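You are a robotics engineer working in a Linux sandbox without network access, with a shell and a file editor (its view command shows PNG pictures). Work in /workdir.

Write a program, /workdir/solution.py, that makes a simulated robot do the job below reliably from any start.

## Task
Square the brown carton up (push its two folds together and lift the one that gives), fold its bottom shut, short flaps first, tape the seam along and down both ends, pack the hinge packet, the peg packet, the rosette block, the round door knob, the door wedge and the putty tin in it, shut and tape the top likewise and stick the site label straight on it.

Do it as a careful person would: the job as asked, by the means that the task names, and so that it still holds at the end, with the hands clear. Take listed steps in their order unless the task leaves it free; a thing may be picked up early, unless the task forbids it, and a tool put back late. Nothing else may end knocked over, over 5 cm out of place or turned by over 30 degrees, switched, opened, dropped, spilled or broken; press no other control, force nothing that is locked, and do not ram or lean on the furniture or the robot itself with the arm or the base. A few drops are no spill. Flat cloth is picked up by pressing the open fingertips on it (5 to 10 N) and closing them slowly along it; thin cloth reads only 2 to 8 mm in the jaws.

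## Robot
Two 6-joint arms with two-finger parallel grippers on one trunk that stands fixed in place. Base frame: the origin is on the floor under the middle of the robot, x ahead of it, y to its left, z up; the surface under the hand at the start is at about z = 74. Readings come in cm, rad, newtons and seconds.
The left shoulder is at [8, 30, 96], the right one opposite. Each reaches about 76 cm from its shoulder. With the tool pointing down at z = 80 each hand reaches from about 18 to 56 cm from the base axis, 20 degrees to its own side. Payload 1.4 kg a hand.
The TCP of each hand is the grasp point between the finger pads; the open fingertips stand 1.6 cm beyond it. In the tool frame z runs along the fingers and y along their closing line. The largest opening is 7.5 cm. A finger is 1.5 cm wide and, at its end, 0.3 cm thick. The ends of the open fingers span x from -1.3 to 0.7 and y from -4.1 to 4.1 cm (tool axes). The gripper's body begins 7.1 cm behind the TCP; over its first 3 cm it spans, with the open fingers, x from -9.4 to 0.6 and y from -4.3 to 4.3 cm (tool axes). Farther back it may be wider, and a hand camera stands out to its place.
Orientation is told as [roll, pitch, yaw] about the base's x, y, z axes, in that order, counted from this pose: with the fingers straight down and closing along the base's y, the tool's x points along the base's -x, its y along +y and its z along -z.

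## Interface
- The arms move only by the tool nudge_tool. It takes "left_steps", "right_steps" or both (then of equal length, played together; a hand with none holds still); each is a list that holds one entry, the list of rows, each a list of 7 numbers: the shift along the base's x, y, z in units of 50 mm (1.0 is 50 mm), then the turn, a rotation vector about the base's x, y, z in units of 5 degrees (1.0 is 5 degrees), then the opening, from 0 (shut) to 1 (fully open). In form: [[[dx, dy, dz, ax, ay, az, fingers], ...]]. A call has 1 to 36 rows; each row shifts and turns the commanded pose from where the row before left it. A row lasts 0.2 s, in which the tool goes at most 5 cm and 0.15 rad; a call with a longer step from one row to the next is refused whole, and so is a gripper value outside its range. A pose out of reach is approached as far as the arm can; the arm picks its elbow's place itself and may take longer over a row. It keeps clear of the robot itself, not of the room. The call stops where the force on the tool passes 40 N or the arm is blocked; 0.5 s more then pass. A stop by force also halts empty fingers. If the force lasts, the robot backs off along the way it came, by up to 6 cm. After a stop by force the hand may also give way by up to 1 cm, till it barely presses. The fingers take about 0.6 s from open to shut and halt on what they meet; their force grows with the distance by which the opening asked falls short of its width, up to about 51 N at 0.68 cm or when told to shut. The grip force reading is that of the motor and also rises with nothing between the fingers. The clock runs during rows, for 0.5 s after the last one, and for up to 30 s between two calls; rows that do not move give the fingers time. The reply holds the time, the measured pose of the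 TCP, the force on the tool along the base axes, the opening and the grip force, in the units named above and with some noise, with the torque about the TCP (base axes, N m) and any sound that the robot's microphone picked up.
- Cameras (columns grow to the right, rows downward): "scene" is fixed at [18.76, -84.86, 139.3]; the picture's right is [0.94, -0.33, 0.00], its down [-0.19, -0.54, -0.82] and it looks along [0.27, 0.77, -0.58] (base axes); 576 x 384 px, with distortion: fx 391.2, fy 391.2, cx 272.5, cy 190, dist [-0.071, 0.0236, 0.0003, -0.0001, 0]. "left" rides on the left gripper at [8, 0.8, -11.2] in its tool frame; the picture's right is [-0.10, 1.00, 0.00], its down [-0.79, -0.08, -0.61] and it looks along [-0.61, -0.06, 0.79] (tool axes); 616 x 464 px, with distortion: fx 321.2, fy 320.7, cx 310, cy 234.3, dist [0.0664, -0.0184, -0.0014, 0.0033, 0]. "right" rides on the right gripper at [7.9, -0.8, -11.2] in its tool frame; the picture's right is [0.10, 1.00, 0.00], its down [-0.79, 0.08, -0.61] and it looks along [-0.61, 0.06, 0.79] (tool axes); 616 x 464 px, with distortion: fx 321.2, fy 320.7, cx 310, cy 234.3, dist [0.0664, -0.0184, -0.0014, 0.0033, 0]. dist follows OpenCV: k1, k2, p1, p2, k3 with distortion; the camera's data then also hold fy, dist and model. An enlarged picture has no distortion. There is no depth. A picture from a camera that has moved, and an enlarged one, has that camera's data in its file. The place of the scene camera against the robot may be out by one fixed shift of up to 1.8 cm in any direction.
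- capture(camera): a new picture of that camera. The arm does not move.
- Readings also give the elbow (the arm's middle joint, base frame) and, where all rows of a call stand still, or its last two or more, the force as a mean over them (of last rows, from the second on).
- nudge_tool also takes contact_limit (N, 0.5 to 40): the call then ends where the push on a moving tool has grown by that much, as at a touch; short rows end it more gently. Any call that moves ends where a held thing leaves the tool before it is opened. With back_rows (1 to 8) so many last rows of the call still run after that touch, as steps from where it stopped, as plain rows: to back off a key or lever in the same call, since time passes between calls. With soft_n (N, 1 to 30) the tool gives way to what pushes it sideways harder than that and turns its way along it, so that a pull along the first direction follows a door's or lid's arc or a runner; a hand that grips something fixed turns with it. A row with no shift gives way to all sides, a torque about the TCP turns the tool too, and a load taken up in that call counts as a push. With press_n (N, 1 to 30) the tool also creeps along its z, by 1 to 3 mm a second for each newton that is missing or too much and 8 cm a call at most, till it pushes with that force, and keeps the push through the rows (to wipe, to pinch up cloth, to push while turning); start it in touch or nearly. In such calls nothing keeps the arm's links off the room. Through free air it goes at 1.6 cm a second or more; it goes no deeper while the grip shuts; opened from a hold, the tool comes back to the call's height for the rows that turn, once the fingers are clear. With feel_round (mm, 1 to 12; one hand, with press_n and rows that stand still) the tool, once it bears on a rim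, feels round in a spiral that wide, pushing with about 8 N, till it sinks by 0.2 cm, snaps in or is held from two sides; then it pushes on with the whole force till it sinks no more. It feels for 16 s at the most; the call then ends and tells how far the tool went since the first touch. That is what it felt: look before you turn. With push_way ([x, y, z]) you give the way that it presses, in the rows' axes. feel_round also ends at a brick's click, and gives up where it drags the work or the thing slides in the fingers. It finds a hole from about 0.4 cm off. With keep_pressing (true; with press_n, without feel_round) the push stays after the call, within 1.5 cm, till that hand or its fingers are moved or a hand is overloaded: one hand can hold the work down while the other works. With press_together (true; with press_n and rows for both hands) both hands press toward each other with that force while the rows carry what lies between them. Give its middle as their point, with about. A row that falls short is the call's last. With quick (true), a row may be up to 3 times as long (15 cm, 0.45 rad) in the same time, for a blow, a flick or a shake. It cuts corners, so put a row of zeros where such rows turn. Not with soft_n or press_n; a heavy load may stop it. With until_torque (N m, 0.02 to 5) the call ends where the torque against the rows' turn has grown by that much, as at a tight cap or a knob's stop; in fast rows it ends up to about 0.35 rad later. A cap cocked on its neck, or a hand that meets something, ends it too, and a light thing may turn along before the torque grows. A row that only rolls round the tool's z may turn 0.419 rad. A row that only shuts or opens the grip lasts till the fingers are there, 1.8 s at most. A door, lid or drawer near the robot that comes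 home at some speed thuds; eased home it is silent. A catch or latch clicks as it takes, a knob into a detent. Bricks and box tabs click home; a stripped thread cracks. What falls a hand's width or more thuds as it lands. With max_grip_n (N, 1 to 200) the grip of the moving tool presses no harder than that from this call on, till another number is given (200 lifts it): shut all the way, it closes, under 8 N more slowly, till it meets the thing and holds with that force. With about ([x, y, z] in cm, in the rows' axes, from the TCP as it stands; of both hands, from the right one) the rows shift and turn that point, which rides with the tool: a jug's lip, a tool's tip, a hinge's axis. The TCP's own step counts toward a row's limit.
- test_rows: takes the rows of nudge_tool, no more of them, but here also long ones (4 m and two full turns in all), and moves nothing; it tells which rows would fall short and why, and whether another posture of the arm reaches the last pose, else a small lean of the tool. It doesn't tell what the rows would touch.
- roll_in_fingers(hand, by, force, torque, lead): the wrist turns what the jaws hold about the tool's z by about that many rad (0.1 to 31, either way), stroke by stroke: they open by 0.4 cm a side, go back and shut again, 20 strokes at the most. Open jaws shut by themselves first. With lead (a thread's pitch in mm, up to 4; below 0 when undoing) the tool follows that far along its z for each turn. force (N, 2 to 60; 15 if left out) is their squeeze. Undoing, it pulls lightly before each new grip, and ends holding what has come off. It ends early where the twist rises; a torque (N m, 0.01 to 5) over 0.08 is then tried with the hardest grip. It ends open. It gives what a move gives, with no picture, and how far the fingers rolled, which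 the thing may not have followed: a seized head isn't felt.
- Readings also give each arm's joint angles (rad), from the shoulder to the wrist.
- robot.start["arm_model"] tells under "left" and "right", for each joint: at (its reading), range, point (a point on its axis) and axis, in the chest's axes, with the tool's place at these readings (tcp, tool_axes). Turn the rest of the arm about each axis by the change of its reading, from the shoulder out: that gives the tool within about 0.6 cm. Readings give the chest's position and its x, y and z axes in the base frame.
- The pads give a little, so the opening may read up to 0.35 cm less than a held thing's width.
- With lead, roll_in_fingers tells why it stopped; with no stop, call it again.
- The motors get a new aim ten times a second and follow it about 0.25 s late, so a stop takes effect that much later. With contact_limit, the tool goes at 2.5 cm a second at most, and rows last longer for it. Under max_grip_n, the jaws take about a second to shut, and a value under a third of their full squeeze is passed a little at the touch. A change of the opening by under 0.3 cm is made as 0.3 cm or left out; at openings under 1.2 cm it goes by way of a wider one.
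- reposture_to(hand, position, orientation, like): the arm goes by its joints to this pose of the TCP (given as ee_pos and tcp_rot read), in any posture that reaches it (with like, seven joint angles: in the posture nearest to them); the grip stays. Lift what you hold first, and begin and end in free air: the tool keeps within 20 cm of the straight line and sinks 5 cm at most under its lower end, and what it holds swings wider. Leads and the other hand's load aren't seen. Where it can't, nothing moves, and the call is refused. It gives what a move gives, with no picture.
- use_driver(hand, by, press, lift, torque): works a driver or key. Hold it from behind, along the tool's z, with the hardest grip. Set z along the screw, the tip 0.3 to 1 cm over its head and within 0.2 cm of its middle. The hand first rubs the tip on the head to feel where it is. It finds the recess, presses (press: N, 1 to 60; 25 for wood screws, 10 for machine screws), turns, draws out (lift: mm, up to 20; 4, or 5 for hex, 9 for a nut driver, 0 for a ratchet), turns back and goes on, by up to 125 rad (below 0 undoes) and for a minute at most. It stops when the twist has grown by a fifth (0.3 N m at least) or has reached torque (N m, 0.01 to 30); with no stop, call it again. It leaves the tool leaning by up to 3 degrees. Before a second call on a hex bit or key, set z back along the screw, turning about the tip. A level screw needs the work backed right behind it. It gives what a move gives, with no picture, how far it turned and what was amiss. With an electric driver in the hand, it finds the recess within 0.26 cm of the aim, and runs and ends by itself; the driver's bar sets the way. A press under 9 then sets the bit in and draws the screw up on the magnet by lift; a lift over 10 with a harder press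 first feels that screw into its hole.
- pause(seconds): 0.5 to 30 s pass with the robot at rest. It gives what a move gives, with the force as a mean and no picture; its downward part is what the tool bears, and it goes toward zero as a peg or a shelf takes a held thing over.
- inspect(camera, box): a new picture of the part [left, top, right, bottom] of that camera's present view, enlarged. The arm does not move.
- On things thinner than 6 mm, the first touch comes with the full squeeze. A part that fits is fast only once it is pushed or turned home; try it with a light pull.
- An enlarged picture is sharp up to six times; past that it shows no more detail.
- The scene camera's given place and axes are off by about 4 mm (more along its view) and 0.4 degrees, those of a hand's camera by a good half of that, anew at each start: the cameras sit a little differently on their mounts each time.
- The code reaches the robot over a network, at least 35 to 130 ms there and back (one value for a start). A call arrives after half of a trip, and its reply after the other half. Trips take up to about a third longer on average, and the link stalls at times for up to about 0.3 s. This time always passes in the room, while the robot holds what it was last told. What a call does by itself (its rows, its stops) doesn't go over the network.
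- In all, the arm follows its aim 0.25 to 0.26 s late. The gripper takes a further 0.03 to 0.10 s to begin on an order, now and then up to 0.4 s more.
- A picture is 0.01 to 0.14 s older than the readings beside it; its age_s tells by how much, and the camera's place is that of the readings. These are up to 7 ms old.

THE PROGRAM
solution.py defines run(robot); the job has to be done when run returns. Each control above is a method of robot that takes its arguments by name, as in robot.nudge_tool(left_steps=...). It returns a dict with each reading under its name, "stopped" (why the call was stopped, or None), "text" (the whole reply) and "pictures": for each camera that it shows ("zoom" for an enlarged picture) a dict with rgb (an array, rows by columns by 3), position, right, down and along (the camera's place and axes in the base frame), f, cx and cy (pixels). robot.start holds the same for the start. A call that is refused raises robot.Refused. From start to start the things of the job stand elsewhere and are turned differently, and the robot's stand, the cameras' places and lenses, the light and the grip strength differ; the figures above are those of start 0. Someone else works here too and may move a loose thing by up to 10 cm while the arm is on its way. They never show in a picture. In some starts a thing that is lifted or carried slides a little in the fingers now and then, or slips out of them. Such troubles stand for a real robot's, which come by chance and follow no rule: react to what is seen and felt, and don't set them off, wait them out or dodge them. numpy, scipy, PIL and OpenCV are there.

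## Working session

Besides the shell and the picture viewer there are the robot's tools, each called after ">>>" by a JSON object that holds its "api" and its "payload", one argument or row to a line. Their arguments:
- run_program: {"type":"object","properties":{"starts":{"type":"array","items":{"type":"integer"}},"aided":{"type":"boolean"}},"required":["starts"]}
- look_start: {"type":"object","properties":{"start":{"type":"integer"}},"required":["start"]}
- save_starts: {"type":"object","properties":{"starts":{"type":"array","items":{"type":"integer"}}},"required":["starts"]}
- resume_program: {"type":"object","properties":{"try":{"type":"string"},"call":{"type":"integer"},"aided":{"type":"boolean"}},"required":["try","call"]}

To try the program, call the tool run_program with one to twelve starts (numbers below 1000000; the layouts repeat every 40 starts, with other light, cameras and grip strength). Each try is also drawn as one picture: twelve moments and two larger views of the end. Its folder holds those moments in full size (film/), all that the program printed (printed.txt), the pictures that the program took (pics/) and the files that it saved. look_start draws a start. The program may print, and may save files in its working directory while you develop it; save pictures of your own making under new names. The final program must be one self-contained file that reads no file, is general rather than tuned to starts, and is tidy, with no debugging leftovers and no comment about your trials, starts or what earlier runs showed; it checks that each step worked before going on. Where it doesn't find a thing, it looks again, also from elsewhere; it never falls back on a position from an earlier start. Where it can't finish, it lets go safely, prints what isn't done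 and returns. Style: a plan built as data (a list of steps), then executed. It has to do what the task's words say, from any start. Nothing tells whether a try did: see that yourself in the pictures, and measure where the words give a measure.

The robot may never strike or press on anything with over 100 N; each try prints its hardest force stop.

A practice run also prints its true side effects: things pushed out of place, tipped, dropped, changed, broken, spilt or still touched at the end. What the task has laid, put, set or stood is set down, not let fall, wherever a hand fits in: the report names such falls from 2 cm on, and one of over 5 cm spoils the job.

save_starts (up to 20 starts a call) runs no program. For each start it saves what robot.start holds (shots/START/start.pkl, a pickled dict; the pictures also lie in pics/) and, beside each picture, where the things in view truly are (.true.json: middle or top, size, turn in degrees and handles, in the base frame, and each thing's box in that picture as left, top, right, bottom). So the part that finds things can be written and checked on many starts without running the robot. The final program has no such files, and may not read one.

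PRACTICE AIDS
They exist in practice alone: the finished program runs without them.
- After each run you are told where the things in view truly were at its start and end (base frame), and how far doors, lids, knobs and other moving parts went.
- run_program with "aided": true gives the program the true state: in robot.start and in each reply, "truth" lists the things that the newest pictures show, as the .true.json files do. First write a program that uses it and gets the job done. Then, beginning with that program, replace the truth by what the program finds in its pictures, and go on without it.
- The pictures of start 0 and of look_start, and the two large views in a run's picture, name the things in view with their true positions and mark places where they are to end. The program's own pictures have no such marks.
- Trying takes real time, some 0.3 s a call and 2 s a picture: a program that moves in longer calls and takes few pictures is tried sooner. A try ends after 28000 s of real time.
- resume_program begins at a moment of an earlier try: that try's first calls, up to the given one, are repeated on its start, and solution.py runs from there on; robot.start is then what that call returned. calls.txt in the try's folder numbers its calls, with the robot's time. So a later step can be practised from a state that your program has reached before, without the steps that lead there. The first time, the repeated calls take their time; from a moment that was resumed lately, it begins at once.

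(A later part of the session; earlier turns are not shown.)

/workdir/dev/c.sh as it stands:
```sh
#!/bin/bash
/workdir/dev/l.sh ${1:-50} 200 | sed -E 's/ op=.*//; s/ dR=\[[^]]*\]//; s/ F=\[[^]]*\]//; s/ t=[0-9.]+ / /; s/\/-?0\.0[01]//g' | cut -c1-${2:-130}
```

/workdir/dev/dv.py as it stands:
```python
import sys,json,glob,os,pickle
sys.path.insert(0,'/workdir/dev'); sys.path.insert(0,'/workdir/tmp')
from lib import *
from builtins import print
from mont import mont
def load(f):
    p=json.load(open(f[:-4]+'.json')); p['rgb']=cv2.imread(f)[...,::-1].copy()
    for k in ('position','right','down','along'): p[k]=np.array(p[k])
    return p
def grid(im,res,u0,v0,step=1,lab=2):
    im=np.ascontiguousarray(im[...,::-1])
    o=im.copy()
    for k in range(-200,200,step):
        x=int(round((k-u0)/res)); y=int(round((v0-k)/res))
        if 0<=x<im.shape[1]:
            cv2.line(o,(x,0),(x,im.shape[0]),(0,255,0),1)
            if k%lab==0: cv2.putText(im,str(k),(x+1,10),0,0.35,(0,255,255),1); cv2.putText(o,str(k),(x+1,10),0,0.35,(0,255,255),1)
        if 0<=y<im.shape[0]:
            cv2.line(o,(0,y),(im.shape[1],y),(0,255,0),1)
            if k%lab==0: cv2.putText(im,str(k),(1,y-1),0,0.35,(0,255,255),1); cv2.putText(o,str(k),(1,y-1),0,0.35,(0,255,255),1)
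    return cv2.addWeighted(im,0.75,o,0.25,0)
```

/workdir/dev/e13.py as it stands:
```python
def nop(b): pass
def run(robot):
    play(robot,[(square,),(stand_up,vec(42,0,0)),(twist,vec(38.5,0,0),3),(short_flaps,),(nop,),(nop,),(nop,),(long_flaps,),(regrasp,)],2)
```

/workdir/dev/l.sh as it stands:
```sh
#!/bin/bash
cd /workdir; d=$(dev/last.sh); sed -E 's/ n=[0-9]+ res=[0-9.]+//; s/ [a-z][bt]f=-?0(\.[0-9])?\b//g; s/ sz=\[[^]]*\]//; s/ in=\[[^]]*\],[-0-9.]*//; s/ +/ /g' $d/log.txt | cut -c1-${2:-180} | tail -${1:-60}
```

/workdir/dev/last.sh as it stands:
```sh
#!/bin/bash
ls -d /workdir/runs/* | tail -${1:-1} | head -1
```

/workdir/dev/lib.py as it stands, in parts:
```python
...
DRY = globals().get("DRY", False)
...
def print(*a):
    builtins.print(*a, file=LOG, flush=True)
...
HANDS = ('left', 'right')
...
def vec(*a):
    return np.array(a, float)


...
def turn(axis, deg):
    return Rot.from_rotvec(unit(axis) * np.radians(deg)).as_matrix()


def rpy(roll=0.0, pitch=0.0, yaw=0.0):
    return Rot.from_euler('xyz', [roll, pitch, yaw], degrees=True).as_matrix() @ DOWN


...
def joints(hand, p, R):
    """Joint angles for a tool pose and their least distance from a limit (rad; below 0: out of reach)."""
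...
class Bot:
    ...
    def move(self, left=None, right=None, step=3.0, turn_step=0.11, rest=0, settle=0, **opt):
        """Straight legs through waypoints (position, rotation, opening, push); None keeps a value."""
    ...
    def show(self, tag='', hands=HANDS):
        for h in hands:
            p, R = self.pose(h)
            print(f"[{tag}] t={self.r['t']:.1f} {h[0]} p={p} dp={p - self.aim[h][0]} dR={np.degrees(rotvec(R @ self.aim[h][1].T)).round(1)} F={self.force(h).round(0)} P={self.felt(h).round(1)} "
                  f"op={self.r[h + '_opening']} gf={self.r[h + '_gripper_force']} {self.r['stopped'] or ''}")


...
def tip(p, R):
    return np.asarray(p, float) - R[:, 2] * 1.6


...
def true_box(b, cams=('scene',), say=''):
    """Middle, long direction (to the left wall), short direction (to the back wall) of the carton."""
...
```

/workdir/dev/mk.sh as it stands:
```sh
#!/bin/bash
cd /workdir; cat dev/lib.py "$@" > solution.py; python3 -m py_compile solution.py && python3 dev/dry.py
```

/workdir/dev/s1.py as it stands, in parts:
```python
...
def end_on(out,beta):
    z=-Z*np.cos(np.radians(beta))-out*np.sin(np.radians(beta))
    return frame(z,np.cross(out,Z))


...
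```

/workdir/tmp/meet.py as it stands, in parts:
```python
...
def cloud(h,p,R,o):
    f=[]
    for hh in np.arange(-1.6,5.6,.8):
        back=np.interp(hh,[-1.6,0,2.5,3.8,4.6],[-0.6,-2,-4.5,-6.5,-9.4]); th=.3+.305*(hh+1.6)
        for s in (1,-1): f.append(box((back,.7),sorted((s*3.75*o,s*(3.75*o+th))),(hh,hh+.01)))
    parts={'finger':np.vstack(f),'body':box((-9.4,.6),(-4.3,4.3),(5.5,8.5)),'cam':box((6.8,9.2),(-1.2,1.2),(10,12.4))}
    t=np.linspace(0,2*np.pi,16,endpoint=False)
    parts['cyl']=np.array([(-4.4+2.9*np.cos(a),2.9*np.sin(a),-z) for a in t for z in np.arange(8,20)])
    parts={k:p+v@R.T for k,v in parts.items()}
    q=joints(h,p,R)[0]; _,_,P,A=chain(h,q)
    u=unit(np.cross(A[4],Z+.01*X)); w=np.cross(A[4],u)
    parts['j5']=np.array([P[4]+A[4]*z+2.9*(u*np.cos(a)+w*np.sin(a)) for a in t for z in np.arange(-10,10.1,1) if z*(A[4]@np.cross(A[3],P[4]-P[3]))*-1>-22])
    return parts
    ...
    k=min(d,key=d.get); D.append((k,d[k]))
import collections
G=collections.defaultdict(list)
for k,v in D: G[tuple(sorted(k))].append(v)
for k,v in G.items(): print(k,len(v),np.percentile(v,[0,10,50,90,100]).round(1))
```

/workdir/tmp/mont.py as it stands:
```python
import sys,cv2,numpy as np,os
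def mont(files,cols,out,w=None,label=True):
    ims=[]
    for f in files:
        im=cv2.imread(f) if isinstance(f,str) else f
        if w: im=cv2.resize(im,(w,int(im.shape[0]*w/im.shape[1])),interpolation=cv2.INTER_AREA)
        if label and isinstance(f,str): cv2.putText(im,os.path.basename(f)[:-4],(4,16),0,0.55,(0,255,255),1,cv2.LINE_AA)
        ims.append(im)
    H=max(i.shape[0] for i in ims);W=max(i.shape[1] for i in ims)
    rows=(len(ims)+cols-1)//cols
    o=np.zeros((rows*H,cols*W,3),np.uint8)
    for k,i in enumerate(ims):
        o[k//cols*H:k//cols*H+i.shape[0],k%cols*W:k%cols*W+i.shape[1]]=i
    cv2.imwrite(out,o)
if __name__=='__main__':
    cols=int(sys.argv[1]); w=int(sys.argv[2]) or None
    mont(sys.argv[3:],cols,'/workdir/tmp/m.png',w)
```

>>> {"api": "resume_program", "payload": {
  "try": "039_start0",
  "call": 77,
  "aided": true
}}

```text
start 0: the program crashed; ended at 183 s after 7 calls; force stops 0; side effects: site carton back bottom is still touched; site carton front bottom is still touched; picture: runs/045_start0/film.png
truly, at the start (base frame, cm): brown carton middle [43.5, 4.0, 74.2], turned -90.0 degrees; hinge packet middle [35.1, 28.1, 75.4], turned -179.0 degrees; brown carton inside top [39.0, 4.0, 82.8], turned -90.0 degrees; peg packet middle [32.9, 41.0, 75.7], turned -21.0 degrees; rosette block middle [62.6, 12.4, 75.2], turned -23.0 degrees; round door knob middle [46.6, 30.4, 75.9], turned 103.0 degrees; door wedge middle [59.4, 23.2, 75.5], turned -88.0 degrees; putty tin middle [63.4, 35.5, 75.7], turned -34.0 degrees; site label middle [42.0, -50.0, 81.5], turned -90.0 degrees; brown carton back bottom flap middle [34.1, -13.0, 75.2], turned to 0.0 degrees (shut 90.0, open 0.0); brown carton front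 bottom flap middle [34.1, 4.0, 74.2], turned to 0.0 degrees (shut 90.0, open 0.0); brown carton left bottom flap middle [34.5, 7.5, 74.9], turned to 0.0 degrees (shut 90.0, open 0.0); brown carton right bottom flap middle [34.5, -16.5, 74.5], turned to -0.0 degrees (shut 90.0, open 0.0); brown carton back wall middle [43.5, -13.0, 75.2], turned to 178.0 degrees (shut 90.0, open 0.0); brown carton left wall middle [43.5, 7.5, 74.9], turned to 2.0 degrees (shut 90.0, open 0.0); brown carton right wall middle [43.5, -16.5, 74.5], turned to 2.0 degrees (shut 90.0, open 0.0)
truly, at the end (base frame, cm): brown carton middle [30.5, -1.0, 87.6], turned -84.0 degrees; brown carton inside top [39.2, -0.1, 92.1], turned -84.0 degrees; peg packet middle [32.9, 41.0, 75.7], turned -21.0 degrees; rosette block middle [62.7, 12.4, 75.2], turned -22.0 degrees; site label middle [42.0, -50.0, 81.5], turned -90.0 degrees; brown carton back bottom flap middle [47.2, 0.1, 97.0], turned to 8.7 degrees (shut 90.0, open 0.0); brown carton front bottom flap middle [32.1, -0.8, 96.7], turned to 21.9 degrees (shut 90.0, open 0.0); brown carton back wall middle [47.9, 0.2, 87.6], turned to 92.3 degrees (shut 90.0, open 0.0); brown carton right bottom flap middle [40.2, -8.2, 92.3], turned to 89.9 degrees (shut 90.0, open 0.0); brown carton left bottom flap middle [38.2, 7.4, 92.2], turned to 91.3 degrees (shut 90.0, open 0.0); brown carton right wall middle [40.5, -12.5, 87.6], turned to 87.7 degrees (shut 90.0, open 0.0); brown carton left wall middle [38.0, 11.7, 87.6], turned to 87.7 degrees (shut 90.0, open 0.0); brown carton front top flap middle [30.4, -1.0, 78.3], turned to -1.9 degrees (shut 90.0, open 0.0); brown carton right top flap middle [40.4, -12.5, 78.7], turned to 0.1 degrees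 (shut 90.0, open 0.0); blue tape gun middle [45.9, -35.3, 76.9], turned 5.0 degrees; carton leaflet middle [82.4, -5.0, 87.3], turned -90.0 degrees
truly, parts that move: brown carton back bottom flap turns from 90 (shut) to 0 (open) degrees: 0 at the start, -0.5 to 8.8 on the way, 8.7 at the end; brown carton front bottom flap turns from 90 (shut) to 0 (open) degrees: 0 at the start, 0 to 27.8 on the way, 21.9 at the end; brown carton left bottom flap turns from 90 (shut) to 0 (open) degrees: 0 at the start, 0 to 91.4 on the way, 91.3 at the end; brown carton right bottom flap turns from 90 (shut) to 0 (open) degrees: -0 at the start, -0 to 90 on the way, 89.9 at the end; brown carton back wall turns from 90 (shut) to 0 (open) degrees: 178 at the start, 91.6 to 178 on the way, 92.3 at the end; brown carton left wall turns from 90 (shut) to 0 (open) degrees: 2 at the start, 2 to 88.4 on the way, 87.7 at the end; brown carton right wall turns from 90 (shut) to 0 (open) degrees: 2 at the start, 2 to 88.4 on the way, 87.7 at the end; brown carton right top flap turns from 90 (shut) to 0 (open) degrees: 0.1 at the start, 0.1 to 0.1 on the way, 0.1 at the end
Traceback (most recent call last):
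  File "solution.py", line 618, in run
    play(robot,[(square,),(stand_up,vec(42,0,0)),(twist,vec(38.5,0,0),3),(short_flaps,),(nop,),(nop,),(nop,),(long_flaps,),(regrasp,)],2)
    ~~~~^^^^^^^^^^^^^^^^^^^^^^^^^^^^^^^^^^^^^^^^^^^^^^^^^^^^^^^^^^^^^^^^^^^^^^^^^^^^^^^^^^^^^^^^^^^^^^^^^^^^^^^^^^^^^^^^^^^^^^^^^^^^^^^^^
  File "solution.py", line 434, in play
    step(b, *args)
    ~~~~^^^^^^^^^^
  File "solution.py", line 603, in long_flaps
    assert DRY or b.truth['brown carton front bottom flap']['now']>35
           ^^^^^^^^^^^^^^^^^^^^^^^^^^^^^^^^^^^^^^^^^^^^^^^^^^^^^^^^^^
AssertionError
```

```bash
cd /workdir && dev/c.sh | tail -n +12
```

```text
<A> m=[39.16 -0.42 87.59] a=96 s=4 th=88 bbf=9 fbf=22 ftf=-2 lbf=91 rbf=90
```

```bash
cd /workdir && dev/l.sh 9 200 | sed -E 's/ op=.*//'; python3 -c "
from PIL import Image
import glob
fs=sorted(glob.glob('runs/045_start0/pics/*_scene.png'))[-3:]
W=Image.new('RGB',(1440,480))
for i,f in enumerate(fs):
    W.paste(Image.open(f).crop((170,40,370,240)).resize((480,480),Image.LANCZOS),(i*480,0))
W.save('tmp/m.png')"
```

```text
[pre] t=178.9 l p=[46.39 -1.75 98.61] dp=[-0.01 0.07 -0.23] dR=[0.1 0.1 0.2] F=[ 6. -2. 1.] P=[-0.4 0.2 0.5]
[pre] t=178.9 r p=[27.04 -6.17 98.44] dp=[-0.02 0.01 -0.2 ] dR=[-0.3 0.4 -0.1] F=[-2. -3. -2.] P=[-0.1 -0. 0.9]
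<pre> m=[38.72 -0.09 87.6 ] a=94/-0.00 s=2/-0.00 th=88 btf=1 fbf=1 lbf=91 rbf=90
[A] t=181.0 l p=[45.03 -2.2 98.6 ] dp=[-0.77 -0.34 -0.24] dR=[-0. 1.3 -0.4] F=[12. 1. 1.] P=[-10. 0.6 1. ]
[A] t=181.0 r p=[31.59 -5.91 98.37] dp=[ 0.74 0.01 -0.17] dR=[-0.2 -0.9 -0.1] F=[-11. -3. 4.] P=[ 9. 0.9 -3.1]
<A> m=[38.76 -0.22 87.59] a=94/-0.00 s=2/-0.01 th=88 bbf=9 fbf=28 lbf=91 rbf=90
[A] t=182.5 l p=[45.53 -2.04 98.57] dp=[-0.27 -0.18 -0.27] dR=[0.3 0.1 0.2] F=[6. 2. 0.] P=[-7.2 1. 1.5]
[A] t=182.5 r p=[30.59 -7.08 96.16] dp=[-2.6 -1.32 -1.51] dR=[-3.1 7.2 1.9] F=[-6. 1. 7.] P=[10.1 1.5 -4.6]
<A> m=[39.16 -0.42 87.59] a=96/-0.00 s=4/-0.00 th=88 bbf=9 fbf=22 ftf=-2 lbf=91 rbf=90
```

View /workdir/tmp/m.png

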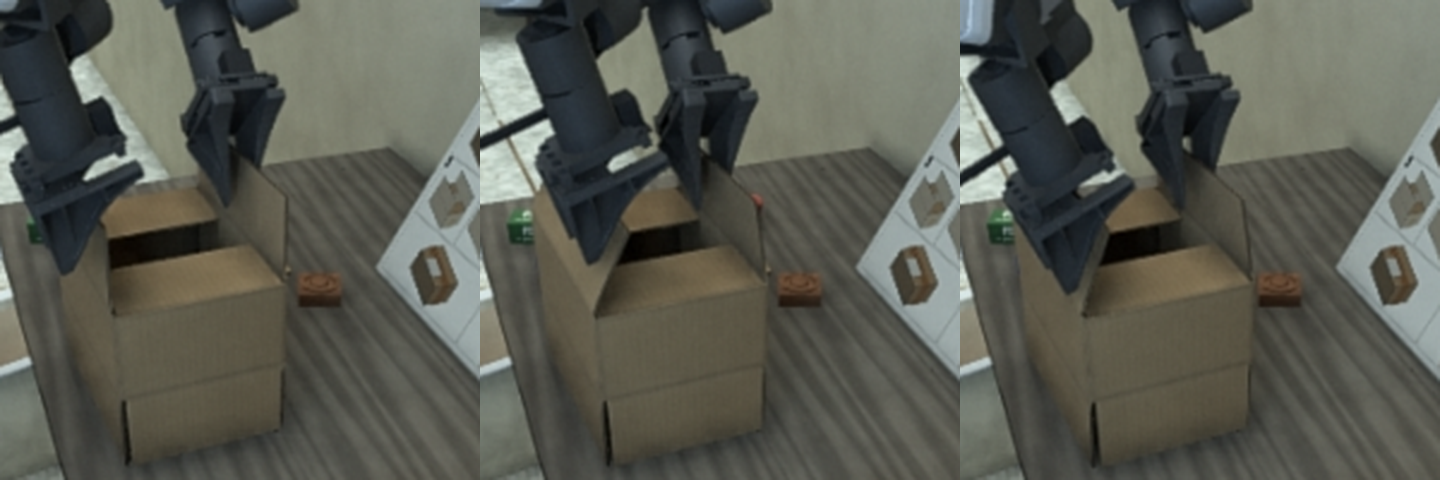

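```bash
cd /workdir && python3 - <<'E'
s=open('tmp/meet.py').read()
s=s[:s.index('D=[]')].replace("for z in np.arange(-10,10.1,1) if z*(A[4]@np.cross(A[3],P[4]-P[3]))*-1>-22]","for z in np.arange(-3,10.1,1)*(1 if h=='left' else -1)]")
s+='''
import collections
G=collections.defaultdict(list)
for Q,o,sg in S:
    a,c=cloud('left',*Q['left'],o['left']),cloud('right',*Q['right'],o['right'])
    T={i:cKDTree(a[i]) for i in a}
    for dl in np.arange(14,-6,-.5):
        d={(i,j):T[i].query(c[j]-Y*dl,distance_upper_bound=1)[0].min() for i in a for j in c}
        k=min(d,key=d.get)
        if d[k]<.5: break
    G[tuple(sorted(k))].append(dl)
for k,v in G.items(): print(k,len(v),np.percentile(v,[0,25,50,75,100]).round(1))
for pitch in (10,0,-10,-20):
    print(pitch,[round(joints('right',vec(x,-4,z),rpy(r,-pitch,3))[1],2) for x,z,r in ((28,98,0),(32,98,0),(32,98,20),(32,89.5,0),(32,89.5,20))])
'''
open('tmp/meet2.py','w').write(s)
E
python3 tmp/meet2.py
```

```text
164 96
('finger', 'finger') 38 [-5.5  2.1  4.2  6.8 12. ]
('cyl', 'finger') 3 [-1.5 -1.5 -1.5 -1.2 -1. ]
('cam', 'finger') 10 [-0.5  2.   2.5  5.9 12.5]
('body', 'cam') 7 [-2.   4.   5.5  7.5  8. ]
('body', 'finger') 42 [-0.5  1.8  4.   5.9 12. ]
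('cyl', 'j5') 4 [-0.5 -0.1  0.5  1.   1. ]
('finger', 'j5') 9 [-2.  -0.5  0.5  1.   8. ]
('j5', 'j5') 19 [-0.5  0.5  0.5  0.8  2. ]
('body', 'j5') 15 [-2.5 -1.5 -1.5 -1.   1. ]
('body', 'body') 10 [1.  1.6 2.8 4.6 7.5]
('cam', 'j5') 2 [-1.  -0.5  0.   0.5  1. ]
('body', 'cyl') 2 [-5.5 -5.5 -5.5 -5.5 -5.5]
('cam', 'cyl') 2 [1.  1.1 1.2 1.4 1.5]
('cam', 'cam') 1 [0. 0. 0. 0. 0.]
10 [np.float64(0.29), np.float64(0.26), np.float64(0.57), np.float64(0.59), np.float64(0.9)]
0 [np.float64(0.14), np.float64(0.08), np.float64(0.39), np.float64(0.41), np.float64(0.72)]
-10 [np.float64(-0.01), np.float64(-0.12), np.float64(0.21), np.float64(0.23), np.float64(0.53)]
-20 [np.float64(-0.18), np.float64(-0.34), np.float64(0.02), np.float64(0.03), np.float64(0.33)]
```

```bash
cd /workdir
cat > dev/s3.py <<'E'
def long_flaps(b):
    m,a,s=true_box(b,say='start')
    s=np.cross(a,Z); top=m+5.2*Z
    sg={'left':1,'right':-1}
    def at(h,psi,rot,op,y,f=0,beta=50,r=5.3,grip=None):
        side=s*sg[h]; c,sn=np.cos(np.radians(psi)),np.sin(np.radians(psi)); nrm=side*c+Z*sn
        Q=turn(np.cross(side,Z),rot); R=Q@end_on(a*sg[h],beta)
        p=top+side*8.6+r*(Z*c-side*sn)+nrm*.18+a*sg[h]*y-Q@side*op/2
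        return tip(p,R),R,op/7.5 if grip is None else grip,-nrm*f
    def both(f,**o): b.move(**{h:f(h) for h in HANDS},**o)
    for h in HANDS: b.point[h]=vec(0,0,.8)
    both(lambda h:[(at(h,0,0,0,9,r=10.5)[0]-s*sg[h]*6,at(h,0,0,0,6)[1],.8),at(h,0,0,0,6,r=10.5,grip=.8),at(h,0,0,0,2.5,grip=.8)]); b.show('pre'); true_box(b,say='pre')
    both(lambda h:[(None,None,0)],rest=3); b.show('pinch'); true_box(b,say='pinch')
    for w in ((12,24),(36,48)):
        both(lambda h:[at(h,v,v,0,2.5,5) for v in w],step=1.5); b.show(str(w)); true_box(b,say='A')
    b.move(left=[at('left',35,35,0,2.5,4),at('left',20,20,0,2.5,4),(None,)],right=[at('right',48,35,2,2.5,8),at('right',50,15,4,2.5,8.5),at('right',55,0,5,2.5,8.5)],step=1.5); b.show('fork'); true_box(b,say='fork')
    b.move(left=[at('left',15,15,0,2.5,3),at('left',15,15,0,2.5,1.5),at('left',15,15,0,2.5,0),(None,)],right=[at('right',67,-5,5,3,9,45),at('right',79,-10,5,3.5,9,42),at('right',90,-15,5,4,10,40),at('right',90,-15,0,4,12,40)],step=1.5); b.show('90'); m2,a2,s2=true_box(b,say='90')
    assert DRY or a2@a>.97 and np.linalg.norm(m2-m)<2.5
    b.move(left=[at('left',30,30,0,2.5,3),at('left',48,48,0,2.5,5)],right=[(None,None,None,-16*Z)],step=1.5); b.show('B'); true_box(b,say='B')
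    b.move(left=[at('left',48,35,2,2.5,8),at('left',50,15,4,3,8.5),at('left',55,0,5,4,8.5)],step=1.5); b.show('fork'); true_box(b,say='fork')
    b.move(left=[at('left',67,0,5.5,6.5,8.5,45,5.6),at('left',79,0,5.5,9,8.5,40,5.8),at('left',90,0,5.5,9,19,35,5.8)],right=[(None,None,None,-12*Z)],step=1.5); b.show('hold'); true_box(b,say='hold')
    p,R=b.aim['right']
    b.move(right=[(p+Z,None,None,0*Z),(p+4*Z-4*a,),(p+4*Z-18*a-5*s,),(vec(30,-28,100),rpy())]); b.show('alone'); true_box(b,say='alone')
E
dev/mk.sh dev/s1.py dev/s2.py dev/s3.py dev/e13.py
```

```text
short_flaps: margin 0.06 right [ 39.5 -18.4 103.5] [ 0.05  0.27  1.4   1.47  0.7  -1.57] body gap 28.4
long_flaps: margin -0.16 right [34.7 -3.9 97.2] [ 0.4   0.79  1.07  1.7   0.49 -1.07] body gap 24.1
long_flaps: hands (2.3, 'finger', 'finger', [43.0, 4.0, 98.0], [35.0, -5.0, 94.0]) | commanded (2.8, 'finger', 'finger', [41.0, 4.0, 97.0], [35.0, -4.0, 98.0])
dry ok, t=131
```

```bash
cd /workdir && cat > tmp/t.py <<'E'
import sys; sys.path.insert(0,'/workdir/dev')
from dv import *
exec(open('/workdir/dev/s1.py').read())
for x,yaw,zt in ((38.5,3,92.8),(37,0,92.8),(38.5,-3,92.8),(38.5,3,84.3),(38.5,-3,84.3)):
  a=turn(Z,yaw)@Y; s=np.cross(a,Z); top=vec(x,0,zt)
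  for beta in (50,58,65):
    o=[]
    for h,sg,rot in (('right',-1,0),('right',-1,35),('right',-1,42),('right',-1,48),('left',1,0),('left',1,48)):
        side=s*sg; c,sn=np.cos(np.radians(rot)),np.sin(np.radians(rot))
        R=turn(np.cross(side,Z),rot)@end_on(a*sg,beta); p=top+side*8.6+5.5*(Z*c-side*sn)+a*sg*2.5
        o.append(round(float(joints(h,tip(p,R),R)[1]),2))
    print(x,yaw,zt,beta,o)
E
python3 tmp/t.py
```

```text
38.5 3 92.8 50 [0.8, 0.15, -0.02, -0.18, 0.62, 0.71]
38.5 3 92.8 58 [0.67, 0.35, 0.19, 0.04, 0.63, 0.67]
38.5 3 92.8 65 [0.55, 0.32, 0.28, 0.25, 0.51, 0.64]
37 0 92.8 50 [0.86, 0.32, 0.17, 0.03, 0.6, 0.68]
37 0 92.8 58 [0.74, 0.41, 0.36, 0.28, 0.61, 0.64]
37 0 92.8 65 [0.63, 0.33, 0.28, 0.25, 0.49, 0.62]
38.5 -3 92.8 50 [0.89, 0.38, 0.23, 0.1, 0.46, 0.75]
38.5 -3 92.8 58 [0.77, 0.42, 0.37, 0.32, 0.58, 0.72]
38.5 -3 92.8 65 [0.67, 0.35, 0.3, 0.25, 0.46, 0.7]
38.5 3 84.3 50 [0.8, 0.45, 0.27, 0.11, 0.76, 0.56]
38.5 3 84.3 58 [0.67, 0.41, 0.37, 0.32, 0.63, 0.53]
38.5 3 84.3 65 [0.55, 0.32, 0.28, 0.25, 0.51, 0.53]
38.5 -3 84.3 50 [0.75, 0.52, 0.46, 0.38, 0.72, 0.6]
38.5 -3 84.3 58 [0.63, 0.42, 0.37, 0.32, 0.58, 0.59]
38.5 -3 84.3 65 [0.53, 0.35, 0.3, 0.25, 0.46, 0.6]
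```

```bash
cd /workdir && sed -i 's/f=0,beta=50,r=5.3/f=0,beta=58,r=5.6/; s/(36,48)/(35,46)/; s/48,35,2/46,33,2/g; s/48,48,0/46,46,0/' dev/s3.py && dev/mk.sh dev/s1.py dev/s2.py dev/s3.py dev/e13.py
```

```text
short_flaps: margin 0.06 right [ 39.5 -18.4 103.5] [ 0.05  0.27  1.4   1.47  0.7  -1.57] body gap 28.4
long_flaps: margin 0.09 right [34.6 -4.1 97.4] [ 0.37  0.65  1.31  1.45  0.39 -0.98] body gap 24.1
dry ok, t=131
```

>>> {"api": "resume_program", "payload": {
  "try": "039_start0",
  "call": 77,
  "aided": true
}}

```text
start 0: the program crashed; ended at 200 s after 20 calls; force stops 0; side effects: site carton front bottom is still touched; picture: runs/046_start0/film.png
truly, at the start (base frame, cm): brown carton middle [43.5, 4.0, 74.2], turned -90.0 degrees; hinge packet middle [35.1, 28.1, 75.4], turned -179.0 degrees; brown carton inside top [39.0, 4.0, 82.8], turned -90.0 degrees; peg packet middle [32.9, 41.0, 75.7], turned -21.0 degrees; rosette block middle [62.6, 12.4, 75.2], turned -23.0 degrees; round door knob middle [46.6, 30.4, 75.9], turned 103.0 degrees; door wedge middle [59.4, 23.2, 75.5], turned -88.0 degrees; putty tin middle [63.4, 35.5, 75.7], turned -34.0 degrees; site label middle [42.0, -50.0, 81.5], turned -90.0 degrees; brown carton back bottom flap middle [34.1, -13.0, 75.2], turned to 0.0 degrees (shut 90.0, open 0.0); brown carton front bottom flap middle [34.1, 4.0, 74.2], turned to 0.0 degrees (shut 90.0, open 0.0); brown carton left bottom flap middle [34.5, 7.5, 74.9], turned to 0.0 degrees (shut 90.0, open 0.0); brown carton right bottom flap middle [34.5, -16.5, 74.5], turned to -0.0 degrees (shut 90.0, open 0.0); brown carton back wall middle [43.5, -13.0, 75.2], turned to 178.0 degrees (shut 90.0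, open 0.0); brown carton left wall middle [43.5, 7.5, 74.9], turned to 2.0 degrees (shut 90.0, open 0.0); brown carton right wall middle [43.5, -16.5, 74.5], turned to 2.0 degrees (shut 90.0, open 0.0)
truly, at the end (base frame, cm): brown carton middle [44.5, -16.2, 90.5], turned -167.0 degrees; hinge packet middle [35.1, 28.1, 75.4], turned -179.0 degrees; brown carton inside top [45.3, -24.9, 94.7], turned -167.0 degrees; peg packet middle [32.9, 41.0, 75.7], turned -21.0 degrees; rosette block middle [62.7, 12.4, 75.2], turned -22.0 degrees; round door knob middle [46.6, 30.4, 75.9], turned 103.0 degrees; door wedge middle [59.4, 23.2, 75.5], turned -88.0 degrees; putty tin middle [63.4, 35.5, 75.7], turned -34.0 degrees; site label middle [42.0, -50.0, 81.5], turned -90.0 degrees; brown carton front bottom flap middle [42.4, -18.1, 99.3], turned to 18.3 degrees (shut 90.0, open 0.0); brown carton right bottom flap middle [37.8, -26.6, 92.7], turned to 89.6 degrees (shut 90.0, open 0.0); brown carton back bottom flap middle [45.6, -32.3, 99.1], turned to 19.5 degrees (shut 90.0, open 0.0); brown carton right wall middle [35.1, -27.3, 87.0], turned to 90.0 degrees (shut 90.0, open 0.0); brown carton left bottom flap middle [52.6, -23.3, 97.0], turned to 90.7 degrees (shut 90.0, open 0.0); brown carton back wall middle [48.4, -33.1, 90.3], turned to 90.0 degrees (shut 90.0, open 0.0); brown carton left wall middle [57.9, -22.1, 93.8], turned to 90.0 degrees (shut 90.0, open 0.0)
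truly, parts that move: brown carton back bottom flap turns from 90 (shut) to 0 (open) degrees: 0 at the start, -3.3 to 44.2 on the way, 19.5 at the end; brown carton front bottom flap turns from 90 (shut) to 0 (open) degrees: 0 at the start, 0 to 46.8 on the way, 18.3 at the end; brown carton left bottom flap turns from 90 (shut) to 0 (open) degrees: 0 at the start, 0 to 91.4 on the way, 90.7 at the end; brown carton right bottom flap turns from 90 (shut) to 0 (open) degrees: -0 at the start, -0 to 90 on the way, 89.6 at the end; brown carton back wall turns from 90 (shut) to 0 (open) degrees: 178 at the start, 87.9 to 178 on the way, 90 at the end; brown carton left wall turns from 90 (shut) to 0 (open) degrees: 2 at the start, 2 to 92.1 on the way, 90 at the end; brown carton right wall turns from 90 (shut) to 0 (open) degrees: 2 at the start, 2 to 92.1 on the way, 90 at the end; brown carton right top flap turns from 90 (shut) to 0 (open) degrees: 0.1 at the start, 0.1 to 1.1 on the way, 1.1 at the end
Traceback (most recent call last):
  File "solution.py", line 612, in run
    play(robot,[(square,),(stand_up,vec(42,0,0)),(twist,vec(38.5,0,0),3),(short_flaps,),(nop,),(nop,),(nop,),(long_flaps,),(regrasp,)],2)
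    ~~~~^^^^^^^^^^^^^^^^^^^^^^^^^^^^^^^^^^^^^^^^^^^^^^^^^^^^^^^^^^^^^^^^^^^^^^^^^^^^^^^^^^^^^^^^^^^^^^^^^^^^^^^^^^^^^^^^^^^^^^^^^^^^^^^^^
  File "solution.py", line 434, in play
    step(b, *args)
    ~~~~^^^^^^^^^^
  File "solution.py", line 609, in long_flaps
    b.move(right=[(p+Z,None,None,0*Z),(p+4*Z-4*a,),(p+4*Z-18*a-5*s,),(vec(30,-28,100),rpy())]); b.show('alone'); true_box(b,say='alone')
    ~~~~~~^^^^^^^^^^^^^^^^^^^^^^^^^^^^^^^^^^^^^^^^^^^^^^^^^^^^^^^^^^^^^^^^^^^^^^^^^^^^^^^^^^^^
  File "solution.py", line 205, in move
    assert ok or opt.get('contact_limit'), self.r['stopped']
           ^^^^^^^^^^^^^^^^^^^^^^^^^^^^^^
AssertionError: stopped in row 29 (right hand): the arm was blocked; the commanded pose is now the measured one
```

```bash
cd /workdir && dev/l.sh 60 200 | sed -E 's/ F=\[[^]]*\]//; s/ t=[0-9.]+ / /; s/\/-?0\.0[01]//g; s/ p=\[[^]]*\]//' | tail -n +4
```

```text
[pre] l dp=[-0.42 0.21 -0.13] dR=[-0. 0.7 -0.4] P=[ 0.9 -1.1 -0.5] op=6.0 gf=0.0 
[pre] r dp=[-0.52 -0.15 -0.35] dR=[-0.5 1.3 0.6] P=[1. 0.5 0.3] op=6.0 gf=0.1 
<pre> m=[38.79 -0.07 87.6 ] a=94 s=2 th=88 btf=1 fbf=1 lbf=91 rbf=90
[pinch] l dp=[-0.09 -0.02 -0.08] dR=[-0.3 0.1 -0.1] P=[-0.1 0.2 0. ] op=0.27 gf=50.8 
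[pinch] r dp=[ 0.22 0.07 -0.33] dR=[-0.2 -0.2 -0.3] P=[-0.8 -1.6 1.5] op=0.26 gf=51.0 
<pinch> m=[38.85 -0.03 87.65] a=94 s=1 th=88 bbf=-3 btf=1 fbf=2 lbf=91 rbf=90
[(12, 24)] l dp=[-0.01 0.06 0.58] dR=[-0.9 -0.4 0.2] P=[-3.4 -1.9 -4. ] op=0.27 gf=51.0 
[(12, 24)] r dp=[ 0.23 -0.38 -1.04] dR=[-1.3 -1.1 0.7] P=[4. 0.2 0.2] op=0.26 gf=50.9 
<A> m=[39.15 -0.02 87.66] a=95 s=3 th=88 bbf=21 btf=1 fbf=25 lbf=91 rbf=90
[(35, 46)] l dp=[0.63 0.38 1.01] dR=[-1.4 -0.8 1.8] P=[-1.5 -3.6 -6.1] op=0.27 gf=50.9 
[(35, 46)] r dp=[ 0.31 -0.35 -1.09] dR=[-1.6 -4.5 2.2] P=[ 3.6 -0.6 0.9] op=0.27 gf=51.6 
<A> m=[40.06 0.24 87.56] a=96 s=4 th=88 bbf=44 fbf=44 lbf=91 rbf=90
[fork] l dp=[0.5 0.15 0.37] dR=[-0.5 -1.6 0.3] P=[-4.5 -0.7 -2.3] op=0.27 gf=50.7 
[fork] r dp=[-0.68 -0.47 0.09] dR=[-0.4 2.9 -0.4] P=[ 6.7 3.9 -9.6] op=5.08 gf=2.2 
<fork> m=[39.83 -0.06 87.58] a=96 s=3 th=88 bbf=19 fbf=41 ftf=2 lbf=91 rbf=90
[90] l dp=[0.44 0.23 0.28] dR=[-0.5 -0.9 0.4] P=[-0.2 -1.2 -1.2] op=0.27 gf=51.0 
[90] r dp=[-0.56 1.17 4.39] dR=[8. 0. 1.4] P=[ 9.3 11.5 -30. ] op=2.35 gf=51.4 
<90> m=[39.55 -0.09 87.58] a=96 s=3 th=88 bbf=13 fbf=40 ftf=4 lbf=91 rbf=90
[B] l dp=[0.16 0.17 0.98] dR=[-1.1 -0.8 0.8] P=[-0. -3.8 -6.5] op=0.27 gf=50.8 
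[B] r dp=[-0.71 1.17 4.25] dR=[7.8 0.5 1.2] P=[ 9.2 11.1 -33.3] op=2.35 gf=50.9 
<B> m=[39.53 -0.02 87.57] a=96 s=3 th=88 bbf=44 fbf=40 lbf=91 rbf=90
[fork] l dp=[ 0.38 -0.89 0.93] dR=[-2.2 -3.2 -1.7] P=[-6. 3. -7.4] op=5.0 gf=1.8 
[fork] r dp=[-1.82 1.06 3.71] dR=[7.5 3.9 0.6] P=[ 9.6 11. -33.6] op=2.35 gf=51.5 
<fork> m=[37.35 -0.12 87.37] a=95 s=4/0.03 th=89 bbf=39 btf=-6 fbf=47 lbf=91 rbf=90
[hold] l dp=[ 2.92 -1.03 1.06] dR=[-1.6 -8.4 -1.5] P=[ -3.1 2.5 -16.6] op=5.54 gf=1.4 
[hold] r dp=[-2.34 1.41 3.56] dR=[7.8 5.1 0.8] P=[ 9.7 9. -28.4] op=2.35 gf=50.6 
<hold> m=[37.2 0.88 87.37] a=95 s=7/0.03 th=92 bbf=31 btf=-2 fbf=47 lbf=91 ltf=3 rbf=90
 !! stopped in row 29 (right hand): the arm was blocked; the commanded pose is now the measured one || stopped: stopped in row 29 (right hand): the arm was blocked; the commanded pose is now the measu
```

```bash
cd /workdir && cat > dev/p.sh <<'E'
#!/bin/bash
# p.sh first count [x0 y0 size] : crops of scene pictures of the last run
cd /workdir; python3 - "$@" <<'P'
import sys,glob,subprocess
from PIL import Image,ImageDraw
a=[int(v) for v in sys.argv[1:]]+[170,40,200][len(sys.argv)-3:]
d=subprocess.check_output('dev/last.sh').decode().strip()
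fs=sorted(glob.glob(d+'/pics/*_scene.png'))[a[0]:][:a[1]]
W=Image.new('RGB',(420*min(3,len(fs)),420*((len(fs)+2)//3)))
for i,f in enumerate(fs):
    im=Image.open(f).crop((a[2],a[3],a[2]+a[4],a[3]+a[4])).resize((420,420),Image.LANCZOS); ImageDraw.Draw(im).text((3,3),f[-13:-10],fill='yellow'); W.paste(im,(i%3*420,i//3*420))
W.save('tmp/m.png')
P
E
chmod +x dev/p.sh; dev/p.sh -6 3 190 40 160
```

```text
(no output)
```

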